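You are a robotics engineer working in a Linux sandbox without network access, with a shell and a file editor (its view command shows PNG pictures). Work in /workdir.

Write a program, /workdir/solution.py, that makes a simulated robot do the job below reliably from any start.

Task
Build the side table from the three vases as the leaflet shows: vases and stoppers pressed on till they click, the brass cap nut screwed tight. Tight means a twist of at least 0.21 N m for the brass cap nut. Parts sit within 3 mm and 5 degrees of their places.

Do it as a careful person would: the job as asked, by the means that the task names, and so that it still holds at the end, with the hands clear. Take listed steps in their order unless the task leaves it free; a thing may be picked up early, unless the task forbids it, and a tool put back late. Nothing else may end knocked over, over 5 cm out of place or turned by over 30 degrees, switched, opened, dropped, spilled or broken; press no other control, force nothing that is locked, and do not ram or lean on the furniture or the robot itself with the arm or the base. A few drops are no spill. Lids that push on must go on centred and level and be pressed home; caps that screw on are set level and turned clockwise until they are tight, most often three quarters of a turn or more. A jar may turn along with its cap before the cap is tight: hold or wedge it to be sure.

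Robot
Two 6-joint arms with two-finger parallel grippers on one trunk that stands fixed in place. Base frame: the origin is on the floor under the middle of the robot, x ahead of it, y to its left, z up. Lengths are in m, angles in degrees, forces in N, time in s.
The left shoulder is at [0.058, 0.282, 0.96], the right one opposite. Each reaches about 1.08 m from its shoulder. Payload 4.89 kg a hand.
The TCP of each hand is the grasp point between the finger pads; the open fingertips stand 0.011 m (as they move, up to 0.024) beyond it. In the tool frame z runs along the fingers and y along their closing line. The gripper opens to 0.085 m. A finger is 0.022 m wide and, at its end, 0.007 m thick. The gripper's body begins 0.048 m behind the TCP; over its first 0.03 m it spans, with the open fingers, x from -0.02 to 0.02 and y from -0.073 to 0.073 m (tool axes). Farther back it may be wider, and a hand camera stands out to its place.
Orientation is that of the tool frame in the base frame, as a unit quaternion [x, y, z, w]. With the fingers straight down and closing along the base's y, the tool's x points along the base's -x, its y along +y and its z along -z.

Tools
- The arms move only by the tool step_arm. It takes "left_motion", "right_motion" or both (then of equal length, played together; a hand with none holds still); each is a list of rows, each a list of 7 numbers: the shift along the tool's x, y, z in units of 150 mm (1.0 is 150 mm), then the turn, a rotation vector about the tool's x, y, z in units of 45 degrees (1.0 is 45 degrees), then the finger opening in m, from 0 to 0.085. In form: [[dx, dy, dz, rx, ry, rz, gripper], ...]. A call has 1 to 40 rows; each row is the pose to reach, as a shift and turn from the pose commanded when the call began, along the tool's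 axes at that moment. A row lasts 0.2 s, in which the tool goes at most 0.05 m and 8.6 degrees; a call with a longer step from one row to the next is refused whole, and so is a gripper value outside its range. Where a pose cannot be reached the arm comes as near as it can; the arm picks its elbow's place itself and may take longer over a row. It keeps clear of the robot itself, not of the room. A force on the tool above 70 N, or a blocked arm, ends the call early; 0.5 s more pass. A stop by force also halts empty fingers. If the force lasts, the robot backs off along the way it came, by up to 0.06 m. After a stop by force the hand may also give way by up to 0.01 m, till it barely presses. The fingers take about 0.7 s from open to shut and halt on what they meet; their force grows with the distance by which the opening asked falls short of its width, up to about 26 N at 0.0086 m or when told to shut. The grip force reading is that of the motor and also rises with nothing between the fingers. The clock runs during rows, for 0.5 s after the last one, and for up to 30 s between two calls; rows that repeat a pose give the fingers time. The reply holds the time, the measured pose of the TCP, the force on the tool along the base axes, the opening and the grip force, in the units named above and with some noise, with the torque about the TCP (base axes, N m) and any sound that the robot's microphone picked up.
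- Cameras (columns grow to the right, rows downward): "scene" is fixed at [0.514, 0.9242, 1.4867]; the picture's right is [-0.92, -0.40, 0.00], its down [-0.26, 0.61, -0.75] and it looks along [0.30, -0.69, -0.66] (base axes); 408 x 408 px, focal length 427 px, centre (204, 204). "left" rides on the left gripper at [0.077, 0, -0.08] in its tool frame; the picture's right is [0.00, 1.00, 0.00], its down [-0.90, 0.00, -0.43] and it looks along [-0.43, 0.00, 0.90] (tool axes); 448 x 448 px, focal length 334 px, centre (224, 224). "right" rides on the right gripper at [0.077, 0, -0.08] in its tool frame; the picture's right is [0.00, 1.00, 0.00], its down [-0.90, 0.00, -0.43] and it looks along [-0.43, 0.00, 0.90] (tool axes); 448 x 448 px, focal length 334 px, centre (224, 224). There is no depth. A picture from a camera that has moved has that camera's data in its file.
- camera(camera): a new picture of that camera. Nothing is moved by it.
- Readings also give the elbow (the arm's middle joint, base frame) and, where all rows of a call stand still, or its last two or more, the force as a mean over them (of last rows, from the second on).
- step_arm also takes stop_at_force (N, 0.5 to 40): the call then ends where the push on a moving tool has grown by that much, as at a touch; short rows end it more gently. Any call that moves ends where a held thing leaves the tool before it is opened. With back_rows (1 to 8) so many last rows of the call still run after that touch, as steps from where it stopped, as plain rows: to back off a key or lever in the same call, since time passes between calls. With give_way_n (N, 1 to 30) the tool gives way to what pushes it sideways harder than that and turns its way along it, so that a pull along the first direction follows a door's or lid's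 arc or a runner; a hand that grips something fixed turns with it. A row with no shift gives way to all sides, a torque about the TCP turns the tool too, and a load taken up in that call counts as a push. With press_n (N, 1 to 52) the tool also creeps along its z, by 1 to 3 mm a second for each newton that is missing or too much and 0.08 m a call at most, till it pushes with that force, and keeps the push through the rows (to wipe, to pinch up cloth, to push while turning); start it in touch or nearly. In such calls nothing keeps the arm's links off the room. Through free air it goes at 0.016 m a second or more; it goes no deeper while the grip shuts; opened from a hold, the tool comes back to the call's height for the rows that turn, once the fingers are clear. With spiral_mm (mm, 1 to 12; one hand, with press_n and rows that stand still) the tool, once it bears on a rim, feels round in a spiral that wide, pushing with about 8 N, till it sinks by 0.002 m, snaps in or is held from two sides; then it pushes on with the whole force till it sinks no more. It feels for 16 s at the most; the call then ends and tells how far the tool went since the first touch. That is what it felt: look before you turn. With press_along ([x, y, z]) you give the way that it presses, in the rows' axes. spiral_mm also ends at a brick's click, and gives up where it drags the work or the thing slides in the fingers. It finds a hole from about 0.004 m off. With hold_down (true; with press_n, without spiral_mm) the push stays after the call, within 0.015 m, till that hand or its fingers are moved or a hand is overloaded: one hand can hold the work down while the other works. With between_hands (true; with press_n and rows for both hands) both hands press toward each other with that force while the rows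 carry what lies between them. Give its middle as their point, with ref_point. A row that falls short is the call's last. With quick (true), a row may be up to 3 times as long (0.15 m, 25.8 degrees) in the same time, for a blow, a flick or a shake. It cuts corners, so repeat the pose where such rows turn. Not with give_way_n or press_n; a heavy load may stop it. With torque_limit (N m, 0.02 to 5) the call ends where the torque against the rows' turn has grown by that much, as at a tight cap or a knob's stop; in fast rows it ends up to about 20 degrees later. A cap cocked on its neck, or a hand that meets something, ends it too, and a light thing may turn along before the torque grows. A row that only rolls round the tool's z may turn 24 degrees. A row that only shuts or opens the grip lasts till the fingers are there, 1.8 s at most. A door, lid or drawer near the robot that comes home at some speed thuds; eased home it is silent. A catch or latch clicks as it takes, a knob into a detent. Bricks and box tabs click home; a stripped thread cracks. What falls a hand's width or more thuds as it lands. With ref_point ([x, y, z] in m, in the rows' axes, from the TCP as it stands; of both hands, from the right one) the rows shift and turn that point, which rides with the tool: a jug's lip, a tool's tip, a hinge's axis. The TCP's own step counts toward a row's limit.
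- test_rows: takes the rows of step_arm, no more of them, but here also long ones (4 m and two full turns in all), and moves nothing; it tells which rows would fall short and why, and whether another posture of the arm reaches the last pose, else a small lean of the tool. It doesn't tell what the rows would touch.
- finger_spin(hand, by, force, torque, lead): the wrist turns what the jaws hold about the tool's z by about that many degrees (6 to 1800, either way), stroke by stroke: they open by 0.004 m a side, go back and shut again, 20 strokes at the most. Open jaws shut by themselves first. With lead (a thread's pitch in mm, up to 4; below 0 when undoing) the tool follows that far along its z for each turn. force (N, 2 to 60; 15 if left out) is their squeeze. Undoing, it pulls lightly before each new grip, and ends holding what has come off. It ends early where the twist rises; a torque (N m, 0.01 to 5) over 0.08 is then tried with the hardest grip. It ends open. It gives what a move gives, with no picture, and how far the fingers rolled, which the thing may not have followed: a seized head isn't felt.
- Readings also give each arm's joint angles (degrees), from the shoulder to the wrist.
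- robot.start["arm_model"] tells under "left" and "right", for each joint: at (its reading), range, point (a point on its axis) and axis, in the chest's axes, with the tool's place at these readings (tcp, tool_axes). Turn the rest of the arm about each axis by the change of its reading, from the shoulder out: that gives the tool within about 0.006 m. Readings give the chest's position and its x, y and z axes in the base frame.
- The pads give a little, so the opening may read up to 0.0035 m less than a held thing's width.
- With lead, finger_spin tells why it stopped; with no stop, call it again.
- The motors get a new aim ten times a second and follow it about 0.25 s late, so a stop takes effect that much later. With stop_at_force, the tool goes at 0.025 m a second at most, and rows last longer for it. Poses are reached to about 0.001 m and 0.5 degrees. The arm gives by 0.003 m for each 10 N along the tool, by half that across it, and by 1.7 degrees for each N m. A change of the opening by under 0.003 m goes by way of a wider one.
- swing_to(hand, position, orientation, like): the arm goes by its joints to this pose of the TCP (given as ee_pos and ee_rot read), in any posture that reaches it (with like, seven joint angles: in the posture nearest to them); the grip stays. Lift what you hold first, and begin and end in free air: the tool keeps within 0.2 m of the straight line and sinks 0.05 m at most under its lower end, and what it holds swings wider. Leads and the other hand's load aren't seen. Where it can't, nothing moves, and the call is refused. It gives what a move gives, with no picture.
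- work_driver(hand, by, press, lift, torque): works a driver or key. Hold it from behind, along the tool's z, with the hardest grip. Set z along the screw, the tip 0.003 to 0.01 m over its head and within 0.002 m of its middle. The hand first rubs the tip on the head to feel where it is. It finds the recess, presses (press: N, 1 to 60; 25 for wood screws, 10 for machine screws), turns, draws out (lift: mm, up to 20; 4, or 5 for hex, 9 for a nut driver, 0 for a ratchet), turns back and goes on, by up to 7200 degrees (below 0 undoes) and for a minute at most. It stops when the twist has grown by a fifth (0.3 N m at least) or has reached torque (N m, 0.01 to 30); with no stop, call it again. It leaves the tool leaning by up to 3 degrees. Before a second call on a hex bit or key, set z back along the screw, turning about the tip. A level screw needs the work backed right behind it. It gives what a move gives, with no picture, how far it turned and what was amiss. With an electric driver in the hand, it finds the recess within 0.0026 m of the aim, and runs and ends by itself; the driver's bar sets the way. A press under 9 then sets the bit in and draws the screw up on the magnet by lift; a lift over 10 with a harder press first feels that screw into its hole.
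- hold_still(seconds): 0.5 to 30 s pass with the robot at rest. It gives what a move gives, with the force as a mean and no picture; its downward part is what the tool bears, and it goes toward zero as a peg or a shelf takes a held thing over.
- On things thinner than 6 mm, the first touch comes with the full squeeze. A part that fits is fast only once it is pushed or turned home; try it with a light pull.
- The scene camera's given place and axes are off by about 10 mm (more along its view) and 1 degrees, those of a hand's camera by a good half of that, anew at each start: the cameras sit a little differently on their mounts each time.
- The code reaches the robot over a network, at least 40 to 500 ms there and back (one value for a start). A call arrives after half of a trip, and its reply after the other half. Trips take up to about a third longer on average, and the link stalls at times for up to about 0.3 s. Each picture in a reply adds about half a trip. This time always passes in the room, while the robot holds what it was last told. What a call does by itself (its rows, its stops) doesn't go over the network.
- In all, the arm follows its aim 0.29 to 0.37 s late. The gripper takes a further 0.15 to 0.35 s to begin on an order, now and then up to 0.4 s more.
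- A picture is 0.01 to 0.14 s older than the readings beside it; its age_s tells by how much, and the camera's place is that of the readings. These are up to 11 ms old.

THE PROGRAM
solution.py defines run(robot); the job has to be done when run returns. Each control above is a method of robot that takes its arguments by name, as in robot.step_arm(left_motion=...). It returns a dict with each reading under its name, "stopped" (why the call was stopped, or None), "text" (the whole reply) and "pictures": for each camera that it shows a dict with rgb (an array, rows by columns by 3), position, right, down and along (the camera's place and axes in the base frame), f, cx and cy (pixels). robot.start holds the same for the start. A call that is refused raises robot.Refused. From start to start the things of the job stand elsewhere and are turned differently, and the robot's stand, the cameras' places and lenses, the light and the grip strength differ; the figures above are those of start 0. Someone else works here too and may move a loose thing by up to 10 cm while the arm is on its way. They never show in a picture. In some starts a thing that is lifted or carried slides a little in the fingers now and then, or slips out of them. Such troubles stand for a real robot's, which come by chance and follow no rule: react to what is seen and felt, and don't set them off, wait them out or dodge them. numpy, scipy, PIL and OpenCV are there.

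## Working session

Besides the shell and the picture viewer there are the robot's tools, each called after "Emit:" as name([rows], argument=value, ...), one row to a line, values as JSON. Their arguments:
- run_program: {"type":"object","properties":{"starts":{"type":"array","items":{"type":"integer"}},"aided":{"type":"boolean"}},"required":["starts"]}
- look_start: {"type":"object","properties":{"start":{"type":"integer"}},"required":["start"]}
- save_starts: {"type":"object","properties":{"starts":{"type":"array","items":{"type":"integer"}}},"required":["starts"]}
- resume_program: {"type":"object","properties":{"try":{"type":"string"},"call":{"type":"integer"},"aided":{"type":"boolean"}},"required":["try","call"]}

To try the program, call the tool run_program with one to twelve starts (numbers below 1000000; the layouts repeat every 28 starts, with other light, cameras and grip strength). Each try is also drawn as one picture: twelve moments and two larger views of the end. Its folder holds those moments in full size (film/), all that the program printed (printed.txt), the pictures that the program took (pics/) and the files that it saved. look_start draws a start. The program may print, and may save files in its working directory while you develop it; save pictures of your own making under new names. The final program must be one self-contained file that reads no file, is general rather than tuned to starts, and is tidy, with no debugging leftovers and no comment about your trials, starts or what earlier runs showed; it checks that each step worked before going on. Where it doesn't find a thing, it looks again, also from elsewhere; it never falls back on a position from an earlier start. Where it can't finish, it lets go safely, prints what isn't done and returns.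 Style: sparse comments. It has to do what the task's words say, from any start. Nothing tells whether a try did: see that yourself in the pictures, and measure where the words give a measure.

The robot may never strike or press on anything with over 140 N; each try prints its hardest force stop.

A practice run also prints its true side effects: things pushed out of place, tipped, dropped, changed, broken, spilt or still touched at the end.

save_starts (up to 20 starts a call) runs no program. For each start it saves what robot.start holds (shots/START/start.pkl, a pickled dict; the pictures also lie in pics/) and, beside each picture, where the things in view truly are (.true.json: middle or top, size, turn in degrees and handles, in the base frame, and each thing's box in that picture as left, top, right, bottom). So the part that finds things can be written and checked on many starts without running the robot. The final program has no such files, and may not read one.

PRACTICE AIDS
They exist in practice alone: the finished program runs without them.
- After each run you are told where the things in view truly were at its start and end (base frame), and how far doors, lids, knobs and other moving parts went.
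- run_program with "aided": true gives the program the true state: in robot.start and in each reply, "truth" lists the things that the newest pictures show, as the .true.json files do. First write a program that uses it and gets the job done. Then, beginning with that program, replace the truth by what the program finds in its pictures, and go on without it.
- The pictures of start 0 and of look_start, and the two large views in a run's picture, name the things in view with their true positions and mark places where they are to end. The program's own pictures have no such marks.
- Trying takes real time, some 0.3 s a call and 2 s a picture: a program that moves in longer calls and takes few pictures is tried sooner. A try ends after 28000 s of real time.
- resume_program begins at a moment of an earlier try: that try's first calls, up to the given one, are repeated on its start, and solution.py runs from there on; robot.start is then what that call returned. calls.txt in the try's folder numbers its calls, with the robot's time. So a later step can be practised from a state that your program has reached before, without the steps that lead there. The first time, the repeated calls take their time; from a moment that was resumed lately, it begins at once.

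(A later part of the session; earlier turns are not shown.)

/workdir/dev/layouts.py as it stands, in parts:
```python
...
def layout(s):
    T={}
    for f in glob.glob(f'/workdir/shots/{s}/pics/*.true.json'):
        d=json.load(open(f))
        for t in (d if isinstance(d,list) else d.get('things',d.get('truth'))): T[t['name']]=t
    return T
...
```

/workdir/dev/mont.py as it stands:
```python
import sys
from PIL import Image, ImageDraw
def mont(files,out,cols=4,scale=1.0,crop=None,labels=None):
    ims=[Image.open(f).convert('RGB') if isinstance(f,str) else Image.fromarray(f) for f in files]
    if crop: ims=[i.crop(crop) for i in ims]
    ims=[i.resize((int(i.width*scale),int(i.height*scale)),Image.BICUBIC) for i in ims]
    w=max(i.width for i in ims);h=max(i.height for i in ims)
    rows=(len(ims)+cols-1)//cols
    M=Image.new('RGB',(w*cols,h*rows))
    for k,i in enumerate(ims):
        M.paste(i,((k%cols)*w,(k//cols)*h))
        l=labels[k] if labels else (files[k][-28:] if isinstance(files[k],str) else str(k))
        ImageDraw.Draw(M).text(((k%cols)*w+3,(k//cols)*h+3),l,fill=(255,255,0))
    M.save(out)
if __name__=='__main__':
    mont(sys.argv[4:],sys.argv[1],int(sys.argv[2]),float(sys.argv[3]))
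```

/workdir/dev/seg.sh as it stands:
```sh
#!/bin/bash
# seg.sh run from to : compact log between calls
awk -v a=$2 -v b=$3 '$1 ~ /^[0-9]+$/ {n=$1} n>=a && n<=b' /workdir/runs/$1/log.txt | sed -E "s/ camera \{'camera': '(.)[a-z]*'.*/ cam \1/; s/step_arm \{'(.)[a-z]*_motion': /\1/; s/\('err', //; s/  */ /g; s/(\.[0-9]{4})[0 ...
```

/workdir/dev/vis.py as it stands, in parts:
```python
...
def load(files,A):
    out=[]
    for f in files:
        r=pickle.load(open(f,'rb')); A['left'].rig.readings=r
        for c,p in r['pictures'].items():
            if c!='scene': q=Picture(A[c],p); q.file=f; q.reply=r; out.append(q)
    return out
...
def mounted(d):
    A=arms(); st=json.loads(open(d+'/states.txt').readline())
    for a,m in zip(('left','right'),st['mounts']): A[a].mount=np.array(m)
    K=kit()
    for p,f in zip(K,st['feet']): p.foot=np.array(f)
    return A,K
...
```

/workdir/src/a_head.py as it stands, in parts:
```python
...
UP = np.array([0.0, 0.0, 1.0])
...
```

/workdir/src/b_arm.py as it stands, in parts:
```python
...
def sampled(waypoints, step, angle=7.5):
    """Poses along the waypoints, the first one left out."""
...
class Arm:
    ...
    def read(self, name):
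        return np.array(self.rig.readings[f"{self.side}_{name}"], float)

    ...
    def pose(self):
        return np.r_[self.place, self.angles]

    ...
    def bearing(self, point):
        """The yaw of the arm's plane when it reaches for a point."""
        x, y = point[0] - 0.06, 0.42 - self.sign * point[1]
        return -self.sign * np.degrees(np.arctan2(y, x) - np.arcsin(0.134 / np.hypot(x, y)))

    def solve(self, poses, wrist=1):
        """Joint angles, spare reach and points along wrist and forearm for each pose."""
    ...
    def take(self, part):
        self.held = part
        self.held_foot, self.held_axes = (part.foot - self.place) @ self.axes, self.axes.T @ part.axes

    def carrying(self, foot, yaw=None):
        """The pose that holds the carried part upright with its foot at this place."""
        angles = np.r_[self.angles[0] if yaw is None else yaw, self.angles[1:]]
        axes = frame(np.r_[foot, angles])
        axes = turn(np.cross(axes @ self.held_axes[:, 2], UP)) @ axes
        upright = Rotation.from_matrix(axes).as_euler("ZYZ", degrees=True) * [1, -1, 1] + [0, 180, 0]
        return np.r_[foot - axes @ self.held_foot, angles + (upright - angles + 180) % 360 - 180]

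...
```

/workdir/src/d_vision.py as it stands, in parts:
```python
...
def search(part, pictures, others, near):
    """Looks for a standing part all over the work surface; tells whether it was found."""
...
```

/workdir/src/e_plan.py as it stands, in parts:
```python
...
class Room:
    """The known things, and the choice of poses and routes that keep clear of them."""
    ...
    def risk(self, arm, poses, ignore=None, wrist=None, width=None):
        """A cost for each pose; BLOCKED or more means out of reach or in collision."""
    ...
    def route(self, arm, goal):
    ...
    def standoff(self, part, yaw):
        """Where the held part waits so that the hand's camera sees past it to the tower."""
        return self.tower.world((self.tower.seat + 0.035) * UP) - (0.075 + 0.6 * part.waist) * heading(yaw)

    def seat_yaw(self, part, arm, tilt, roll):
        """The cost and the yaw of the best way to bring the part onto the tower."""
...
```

```bash
cd /workdir; cat > dev/slides.py <<'E'
import sys,glob,pickle,numpy as np
from scipy.spatial.transform import Rotation as R
np.set_printoptions(suppress=True,precision=1)
for d in sorted(sum([glob.glob('/workdir/runs/'+a+'*') for a in sys.argv[1:]],[])):
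    prev={}
    for f in sorted(glob.glob(d+'/shot*.pkl')):
        r=pickle.load(open(f,'rb'))
        for s in ('left','right'):
            P=np.array(r[s+'_ee_pos']); M=R.from_quat(r[s+'_ee_rot']).as_matrix()
            for t in r.get('truth',[]):
                c=np.array(t['centre']); k=(s,t['name'])
                lim=.13 if 'top' in t['name'] else .08 if 'vase' in t['name'] else .035
                if np.linalg.norm(c-P)<lim:
                    loc=(c-P)@M*1000
                    if k in prev and r[s+'_gripper_force']>10 and np.linalg.norm(loc-prev[k][0])>2.6 and np.linalg.norm(c-prev[k][2])>.0005:
                        print(d[14:],f[-7:-4],t['name'],'tool',loc-prev[k][0],'world',M@(loc-prev[k][0]),'tilt',prev[k][1],t['tilt'],'z',prev[k][2][2],c[2])
                    prev[k]=loc,t['tilt'],c
                else: prev.pop(k,None)
E
python3 dev/slides.py 018 020 021; dev/seg.sh 021_start11 112 135
```

```text
018_start2 175 oak table top tool [ 0.5 -5.4  0.6] world [ 0.   0.4 -5.4] tilt 0 6 z 0.796 0.827
018_start2 183 yellow stopper tool [ 0.3 29.9  0.9] world [ 0.6  0.1 29.9] tilt 0 0 z 1.155 1.155
020_start1 151 oak table top tool [ 0.3 -6.5  0.1] world [-0.6  0.2 -6.5] tilt 0 6 z 0.796 0.826
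020_start3 174 oak table top tool [-0.6 -5.9 -0.3] world [-0.9 -0.6 -5.8] tilt 0 6 z 0.796 0.827
020_start4 177 oak table top tool [-0.9 -7.  -0.1] world [-0.9 -0.9 -7. ] tilt 0 7 z 0.796 0.825
020_start4 185 yellow stopper tool [ 0.8 28.   0.6] world [ 0.5  0.7 28. ] tilt 0 0 z 1.155 1.155
020_start5 110 yellow vase tool [-3.6  2.7  2.2] world [ 1.5 -2.4 -4.1] tilt 0 4 z 0.792 1.125
020_start5 152 oak table top tool [-0.4 -7.5 -0.2] world [-1.  -0.4 -7.5] tilt 0 7 z 0.796 0.824
020_start6 164 oak table top tool [ 0.2 -7.   0.4] world [-0.3  0.2 -7.1] tilt 0 6 z 0.796 0.825
020_start6 167 oak table top tool [-1.9 -0.1  2.6] world [ 1.5 -2.8 -0.3] tilt 6 3 z 0.825 1.211
021_start10 171 yellow stopper tool [-4.2 -0.3  1.7] world [-1.8 -0.8 -4.1] tilt 1 0 z 1.179 0.793
021_start10 196 yellow stopper tool [-4.8 -0.1  0.8] world [-2.  -2.2 -3.9] tilt 12 1 z 1.177 1.175
021_start11 126 yellow stopper tool [-5.7  0.6  1.6] world [-2.8 -1.1 -5.1] tilt 1 2 z 1.204 1.176
021_start11 152 oak table top tool [-0.  -7.8 -0.4] world [-1.2  0.  -7.7] tilt 0 7 z 0.796 0.826
021_start12 180 oak table top tool [-0.1 -5.8 -0.2] world [-0.8 -0.2 -5.7] tilt 0 6 z 0.796 0.826
021_start13 164 oak table top tool [-0.1 -6.7  0.1] world [-0.5 -0.1 -6.6] tilt 0 6 z 0.796 0.827
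021_start13 172 yellow stopper tool [ 0.5 10.2 -0. ] world [ 0.   0.6 10.2] tilt 0 0 z 1.155 1.155
021_start13 198 oak table top tool [ 0.3 -8.2  0.3] world [-0.5  0.3 -8.2] tilt 0 7 z 0.796 0.824
021_start14 157 oak table top tool [ 0.9 -7.6  0.7] world [ 0.1  0.9 -7.6] tilt 0 5 z 0.796 0.827
021_start15 153 oak table top tool [-0.4 -6.2 -0.1] world [-0.7 -0.4 -6.2] tilt 0 6 z 0.796 0.826
021_start15 161 yellow stopper tool [ 1.5 28.5  0. ] world [ 0.   1.9 28.5] tilt 0 0 z 1.155 1.155
021_start16 161 oak table top tool [ 0.5 -5.4  0.7] world [ 0.1  0.5 -5.4] tilt 0 6 z 0.796 0.828
021_start7 217 oak table top tool [ 0.1 -6.7 -0.3] world [-1.   0.1 -6.7] tilt 0 7 z 0.796 0.825
021_start8 132 yellow stopper tool [-1.9  0.1  2. ] world [ 0.2  0.2 -2.8] tilt 1 0 z 1.203 1.18
021_start8 149 oak table top tool [ 0.3 -6.7 -0.3] world [-0.9  0.3 -6.7] tilt 0 6 z 0.796 0.826
021_start8 157 yellow stopper tool [ 1.3 28.6 -0.8] world [-0.9  1.5 28.6] tilt 0 0 z 1.155 1.155
112 219.9 r12} [0.6636, -0.2633, 0.8577] F [-0.3, -0.2, 0.2] w 0.072 
113 219.9 cam r
 # spot yellow stopper 0.87 [0.1, 0.3, 0.5], 0, -42.0)
114 222.7 r6, saf: 5} [0.6602, -0.2629, 0.8129] F [0.1, -0.2, -0.5] w 0.072 
115 222.7 cam r
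 # spot yellow stopper 0.92 [-0.0, 0.1, 0.6], 0, -42.0)
116 225.5 r6, saf: 5} [0.661, -0.2632, 0.7677] F [-0.2, 0.0, 0.1] w 0.072 
117 225.5 cam r
 # spot yellow stopper 0.89 [0.2, 0.0, 0.5], 0, -42.0)
118 226.8 r2, saf: 5} [0.6609, -0.2637, 0.7685] F [-0.1, 0.2, 0.1] w 0.072 
119 226.8 cam r
 # spot yellow stopper 0.98 [0.1, 0.1, 0.8], 0, -42.0)
120 229.4 r2} [0.6609, -0.2638, 0.7688] F [0.3, 0.6, 0.2] w 0.0453 
121 231.1 r5} [0.6605, -0.2633, 0.7992] F [-0.6, 0.7, -1.3] w 0.0453 
122 236.2 r20} [0.6785, 0.1117, 1.2099] F [-0.7, -0.3, 0.5] w 0.0446 
123 236.2 cam r
 # hold yellow stopper 0.96 moved [ 0.5588 0.2038 -2.5549] tilt [-1.0073 -0.5664] [0.8, -0.3, -1.0], 1, -24.0)
 # tower 0.97 [0.1, -0.1, 0.1], 0, -97.0) [0.7732 0.1289 1.1449]
124 238.4 r6} [0.7684, 0.1286, 1.1872] F [0.9, 0.2, -0.9] w 0.0446 
125 239.5 r2} [0.7684, 0.1279, 1.1871] F [0.1, 0.9, -0.1] w 0.0446 
126 239.5 cam r
 # hold yellow stopper 0.91 moved [-3.4983 -0.7314 -5.0226] tilt [-1.0697 0.077 ] [-0.4, -0.0, -0.9], 2, -25.0)
127 240.8 r2} [0.7729, 0.1286, 1.1932] F [0.5, 1.1, 0.4] w 0.0446 
128 241.9 r2} [0.7725, 0.1297, 1.1923] F [0.1, 0.0, -1.1] w 0.0446 
129 241.9 cam r
 # hold yellow stopper 0.76 moved [ 4.0135 -0.0501 -6.8405] tilt [-3.9372 -0.5108] [1.9, -0.6, -7.6], 1, -25.0)
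130 243.2 r2} [0.7702, 0.1293, 1.1995] F [0.0, -0.3, -0.7] w 0.0446 
131 244.3 r2} [0.7718, 0.1295, 1.1998] F [-1.0, 0.0, 0.3] w 0.0446 
132 244.3 cam r
 # hold yellow stopper 0.76 moved [-0.5507 0.1269 -0.0767] tilt [ 0.0796 -0.1578] [1.6, -0.8, -8.4], 3, -25.0)
133 247.7 r12, saf: 5} [0.7722, 0.1286, 1.1675] F [0.4, 0.3, 1.0] w 0.0446 
134 249.2 r4} [0.7723, 0.1279, 1.1666] F [1.3, 0.5, 3.6] w 0.0446 
135 250.7 r4} [0.7716, 0.1278, 1.1657] F [2.8, 1.5, 6.7] w 0.0446 {'heard': 'snap'}
 # pressed snap -0.0077 [1.7, -0.5, -8.4], 0, -25.0)
```

```bash
cd /workdir; dev/seg.sh 021_start9 27 40; echo; n=$(grep -B1 "TROUBLE the hand" runs/021_start12/log.txt | head -1 | cut -d' ' -f1); dev/seg.sh 021_start12 $((n-4)) $((n+1)) 230; echo;  dev/seg.sh 021_start12 210 222 250; echo; dev/seg.sh 021_start13 163 173
```

```text
27 88.2 r6, saf: 5} [0.9802, -0.0887, 0.9192] F [0.4, 0.6, -0.7] w 0.082 
28 88.2 cam r
 # spot white vase 0.85 [0.2, 0.3, 0.6], 0, -60.0)
29 91.9 r6, saf: 5} [0.9808, -0.0877, 0.8738] F [0.2, 0.1, 0.9] w 0.0825 
30 91.9 cam r
 # spot white vase 0.85 [0.0, 0.1, 0.7], 0, -60.0)
31 93.9 r2, saf: 5} [0.9804, -0.0889, 0.8748] F [-0.8, -0.4, 0.8] w 0.0825 
32 93.9 cam r
 # spot white vase 0.86 [0.1, 0.2, 0.6], 0, -60.0)
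33 97.1 r2} [0.9805, -0.089, 0.8748] F [0.3, -1.6, 0.7] w 0.056 
34 99.1 r5} [0.9801, -0.0887, 0.9046] F [0.3, -0.2, -4.2] w 0.056 
 # TROUBLE the right arm has no clear route
35 101.5 r6} [0.9806, -0.0897, 0.9458] F [0.8, 0.8, -3.3] w 0.056 
36 104.3 r8} [0.9823, -0.0873, 0.904] F [0.5, -0.4, -3.7] w 0.056 
37 104.3 cam r
 # hold white vase 0.83 moved [-0.4045 -0.5148 1.0624] tilt [0.3252 0.2657] [-0.5, -0.1, 1.2], 0, -70.0)
38 108.7 r14, saf: 2} [0.9798, -0.0879, 0.875] F [0.3, -0.1, -1.8] w 0.056 stopped in row 13 : the force on the tool changed by as much as was asked; the 
39 110.8 r2} [0.9798, -0.0879, 0.875] F [0.2, -0.5, -0.9] w 0.0821 
40 112.7 r4} [0.9797, -0.0876, 0.9201] F [0.2, -0.2, -0.1] w 0.0821 

154 376.9 r18} [0.6168, 0.1472, 0.9869] F [-0.1, 0.6, -0.2] w 0.0729 
155 376.9 cam r
 # spot oak top 0.84 [-1.2, 0.8, 0.1], 0, -90.0)
156 380.4 l5, saf: 4} [0.5977, 0.4014, 0.7989] F [-0.4, -0.5, 0.4] w 0.038 
157 380.4 cam r
 # spot oak top 0.82 [-1.2, 0.9, 0.1], 0, -90.0)
158 384.1 l5, saf: 4} [0.6351, 0.4005, 0.7969] F [-0.1, -0.1, 1.0] w 0.038 stopped in row 5 : the force on the tool changed by as much as was asked; the c 
 # TROUBLE the hand met something on its way in
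159 386.2 l2} [0.6371, 0.4007, 0.7999] F [4.1, -1.2, 9.3] w 0.0569 

210 517.6 l2} [0.7399, 0.1206, 1.2151] F [-0.7, 0.1, -0.8] w 0.0312 
211 517.6 cam l
212 517.6 cam r
 # hold cap nut 0.62 moved [-0.0485 -0.0083 0.0312] tilt [-0.0865 0.2122] [-0.3, -0.1, 0.3], 2, -152.0)
213 523.4 r15} [0.5196, -0.498, 1.1501] F [0.1, 0.5, 0.0] w 0.0729 
214 526.0 l10, saf: 3} [0.7394, 0.1204, 1.2077] F [0.4, -0.7, 0.7] w 0.0312 stopped in row 7 : the force on the tool changed by as much as was asked; the c 
215 528.0 l4} [0.7394, 0.1203, 1.2076] F [0.4, -0.1, 4.3] w 0.0312 
 # nut down 0.0086 [-0.8, -0.4, 0.8], 0, -152.0)
216 531.0 l8, 'torque_limit': 0.25} [0.7457, 0.1235, 1.2072] F [0.9, -1.5, 2.8] w 0.0312 
 # stroke 58.7179 0.0224 [-0.0, 0.5, 0.4], 0, 150.0)
217 533.3 l2} [0.7456, 0.1235, 1.2072] F [0.3, 0.3, 1.5] w 0.0452 
 # TROUBLE step_arm was refused: row 2 steps farther than a row can; nothing moved
218 535.8 l2} [0.7456, 0.1235, 1.2072] F [0.4, 0.1, 0.1] w 0.0651 
219 538.3 l6} [0.7452, 0.1228, 1.2789] F [0.0, 0.7, -0.1] w 0.0651 {'left hand out of reach, approached as far as the arm can': 'row 5 (row 5: joint 3 at its end (1 is at the shoulder); short by 0.006 m and 0.0 degrees)'}
 # cpu 63.0602

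163 304.2 r16} [0.7186, 0.0114, 1.2359] F [-0.4, -0.4, 0.1] w 0.0715 
164 304.2 cam r
 # tower 0.78 [0.0, 0.2, -0.0], 0, -98.0) [0.8062 0.1682 1.1568]
165 308.2 l14} [0.6412, 0.4479, 1.2168] F [0.6, -0.5, -3.8] w 0.0121 
166 311.5 l13} [0.6968, 0.204, 1.216] F [0.2, 0.3, -3.4] w 0.0121 
167 311.5 cam r
 # hold oak top 0.9 moved [ 0.4931 0.159 -1.1026] tilt [ 2.6083 -1.4107] [-0.5, -0.7, 1.1], 3, -109.0)
168 313.1 l3} [0.7016, 0.2044, 1.1921] F [-1.0, -0.3, -2.9] w 0.0121 
169 314.2 l2} [0.7003, 0.205, 1.1918] F [0.9, 0.1, -3.7] w 0.0121 
170 314.2 cam r
 # hold oak top 0.92 moved [-0.0757 -0.126 0.1178] tilt [-0.0397 -0.0457] [0.1, -0.7, 0.9], 0, -109.0)
171 316.6 l19, saf: 2} [0.7002, 0.2053, 1.1816] F [-0.5, -0.9, -3.7] w 0.0121 stopped in row 8 : the force on the tool changed by as much as was asked; the c 
172 316.6 cam r
 # hold oak top 0.91 moved [-0.2169 0.3884 0.0033] tilt [-0.0084 0.041 ] [-0.1, -0.8, 0.7], 0, -109.0)
 # top 0.0198 [-0.1, -0.8, 0.7], 0, -109.0)
 # TROUBLE it did not go over the stud
173 318.8 l6} [0.6998, 0.205, 1.2227] F [-0.1, -0.2, -3.5] w 0.0121 
```

```bash
cd /workdir; cat dev/plantest.py; cat > /tmp/t1.py <<'E'
exec(open('dev/vis.py').read())
d='runs/021_start9'
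A,K=mounted(d); load([d+'/shot037.pkl'],A); st=json.loads(open(d+'/states.txt').readline())
L,R=A['left'],A['right']; L.angles=np.array(st['angles'][0])
R.angles=Rotation.from_matrix(R.axes).as_euler('ZYZ',degrees=True)*[1,-1,1]+[0,180,0]; print(R.angles,R.read('joint angles'))
R.angles[2]=-180 if R.read('joint angles')[6]<0 else 180
room=Room((L,R),K[0]); room.parts=K; p=K[1]
c,yaw=room.seat_yaw(p,R,*R.angles[1:]); print(c,yaw)
p.foot=p.foot+.03*UP; R.take(p)
c,yaw=room.seat_yaw(p,R,*R.angles[1:]); print(c,yaw,R.bearing(K[0].foot))
g=R.carrying(room.standoff(p,yaw),yaw); print(g,room.risk(R,[g]),R.solve(g[None])[:2])
E
python3 /tmp/t1.py; grep plan runs/021_start9/log.txt
```

```text
exec(open('dev/vis.py').read())
def put(a,pose):
    a.rig.readings.update({a.side+'_ee_pos':pose[:3],a.side+'_ee_rot':Rotation.from_matrix(frame(pose)).as_quat(),a.side+'_grip_width':.085,a.side+'_joint angles':[0,0,0,0,0,90,0]}); a.angles=np.array(pose[3:],float)
def note(_,n,c,s,h,sp): print(f"{c:5.1f}{s[0]}{h[0]}{'+0-'[1-int(np.sign(h[1]))]}{'R' if sp is not None else ' '}",end=' ')
for s in range(28):
    A=arms(); K=true_kit(s)
    if len(K)<9: print(s,'incomplete'); continue
    put(A['left'],[.5,.6,1.15,30,0,0]); put(A['right'],[.5,-.5,1.1,-30,0,0])
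    room=Room(list(A.values()),K[0]); room.parts=list(K); print('%2d'%s,end=' '); t=time.time()
    for p in K[1:]:
        try:
            if p.name=='cap nut':
                st={(a,t,0):-np.diff(room.stroke(p,a,t))[0] for a in room.arms for t in (10,15,20,25,30,35)}
                print([int(v) for v in st.values()][:6],end='')
                room.plan(p,{h:1000/v if v>30 else BLOCKED for h,v in st.items()})
            elif p.name!='oak top':
                room.plan(p,{(a,t,r):room.seat_yaw(p,a,t,r)[0]+abs(t-45)/5 for a in room.arms for t in TILTS for r in (180,-180)})
        except Trouble as e: print('X',end='')
        K[0].join(p); room.parts.remove(p)
    print(round(time.time()-t))
[  52.47   44.69 -179.34] [  4.4  63.    0.   46.7 143.2  58.5 142.3]
0.3 47.07616699818732
3.9859693466937736 42.07616699818732 27.07616699818732
[  0.62  -0.03   0.94  42.55  44.69 180.66] [0.] (array([[ 17.28,  24.42, 116.57, 182.8 ,  72.53, 162.11]]), array([0.39]))
   # plan white vase 2.5 right (45, 180) None
   # plan white vase 2.0 right (45, 180) None
   # plan white vase 2.3 right (45, 180) None
```

```bash
cd /workdir; cat >> /tmp/t1.py <<'E'
print(R.pose, room.risk(R,[R.pose]))
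for rise in (.06,.13,.22):
    a=np.r_[R.pose[:2],g[2]+rise,R.pose[3:]]; b=np.r_[g[:2],g[2]+rise,g[3:]]
    P=sampled([R.pose,a,b,g],.025); print(room.risk(R,P).round(0)); print(R.solve(P)[0][:,5].round())
print(room.route(R,g))
E
python3 /tmp/t1.py 2>&1 | tail -12
```

```text
[ 32.  32.  32.  32.  32.  32.  32. 102. 103. 102. 102.   1.   0.   0.   0.   0.   0.   0.   0.   0.   0.   0.   0.   0.   0.   0.   0.   0.]
[142. 142. 142. 142. 142. 142. 142. 143. 144. 145. 146. 148. 149. 150. 152. 153. 154. 156. 157. 159. 160. 162. 162. 162. 162. 162. 162. 162.]
[  32.   32.   32.   32.   32.   32.   32.   32.   33.    1. 2002.    1.    0.    0.    0.    0.    0.    0.    0.    0.    0.    0.    0.    0.    0.    0.    0.    0.    0.    0.    0.    0.    0.
    0.    0.]
[142. 142. 142. 142. 142. 142. 142. 142. 142. 142. 142. 143. 144. 145. 146. 148. 149. 150. 152. 153. 154. 156. 157. 159. 160. 162. 162. 162. 162. 162. 162. 162. 162. 162. 162.]
Traceback (most recent call last):
  File "/tmp/t1.py", line 16, in <module>
    print(room.route(R,g))
          ~~~~~~~~~~^^^^^
  File "/workdir/src/e_plan.py", line 99, in route
    raise Trouble(f"the {arm.side} arm has no clear route")
Trouble: the right arm has no clear route
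```

```bash
cd /workdir; cat > /tmp/t1.py <<'E'
exec(open('dev/vis.py').read())
for s in range(28):
    T=layout(s); l=T.get('leaflet'); b=T['round table base']['centre']; t=T['oak table top']['centre']
    if l: print(s,b[:2],t[:2],l['centre'][:2],l.get('size') if s<2 else '',l['yaw'],'vase',T['white vase']['centre'][:2], [k for k in T if not re.search('vase|stopper|table|nut|leaflet|bezel',k)])
E
python3 /tmp/t1.py
```

```text
1 [0.814, 0.074] [0.75, 0.35] [1.029, 0.231] [0.42, 0.121, 0.295] -89.0 vase [0.855, -0.119] []
4 [0.814, 0.13] [0.75, 0.4] [1.028, 0.297]  -90.0 vase [0.86, -0.075] []
5 [0.772, 0.217] [0.75, 0.5] [0.992, 0.3]  -87.0 vase [0.975, 0.01] []
6 [0.808, 0.081] [0.75, 0.35] [1.006, 0.196]  -92.0 vase [0.961, -0.123] []
7 [0.807, 0.063] [0.8, 0.35] [1.027, 0.259]  -94.0 vase [0.967, -0.134] []
9 [0.735, 0.075] [0.75, 0.35] [0.998, 0.32]  -91.0 vase [0.983, -0.084] []
11 [0.772, 0.128] [0.75, 0.4] [1.0, 0.231]  -98.0 vase [0.947, -0.08] []
14 [0.771, 0.217] [0.75, 0.5] [0.988, 0.467]  -88.0 vase [0.879, 0.035] []
18 [0.891, 0.197] [0.85, 0.45] [1.102, 0.317]  -89.0 vase [1.017, -0.027] []
19 [0.824, 0.237] [0.75, 0.5] [1.026, 0.439]  -92.0 vase [0.915, 0.029] []
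22 [0.742, 0.225] [0.75, 0.5] [0.99, 0.386]  -100.0 vase [0.967, 0.065] []
23 [0.75, 0.135] [0.75, 0.4] [0.984, 0.246]  -87.0 vase [0.908, -0.069] []
25 [0.752, 0.197] [0.75, 0.5] [0.994, 0.389]  -85.0 vase [0.961, 0.058] []
26 [0.77, 0.129] [0.75, 0.4] [0.973, 0.26]  -90.0 vase [0.943, -0.087] []
27 [0.753, 0.21] [0.75, 0.5] [0.99, 0.427]  -81.0 vase [0.861, 0.0] []
```

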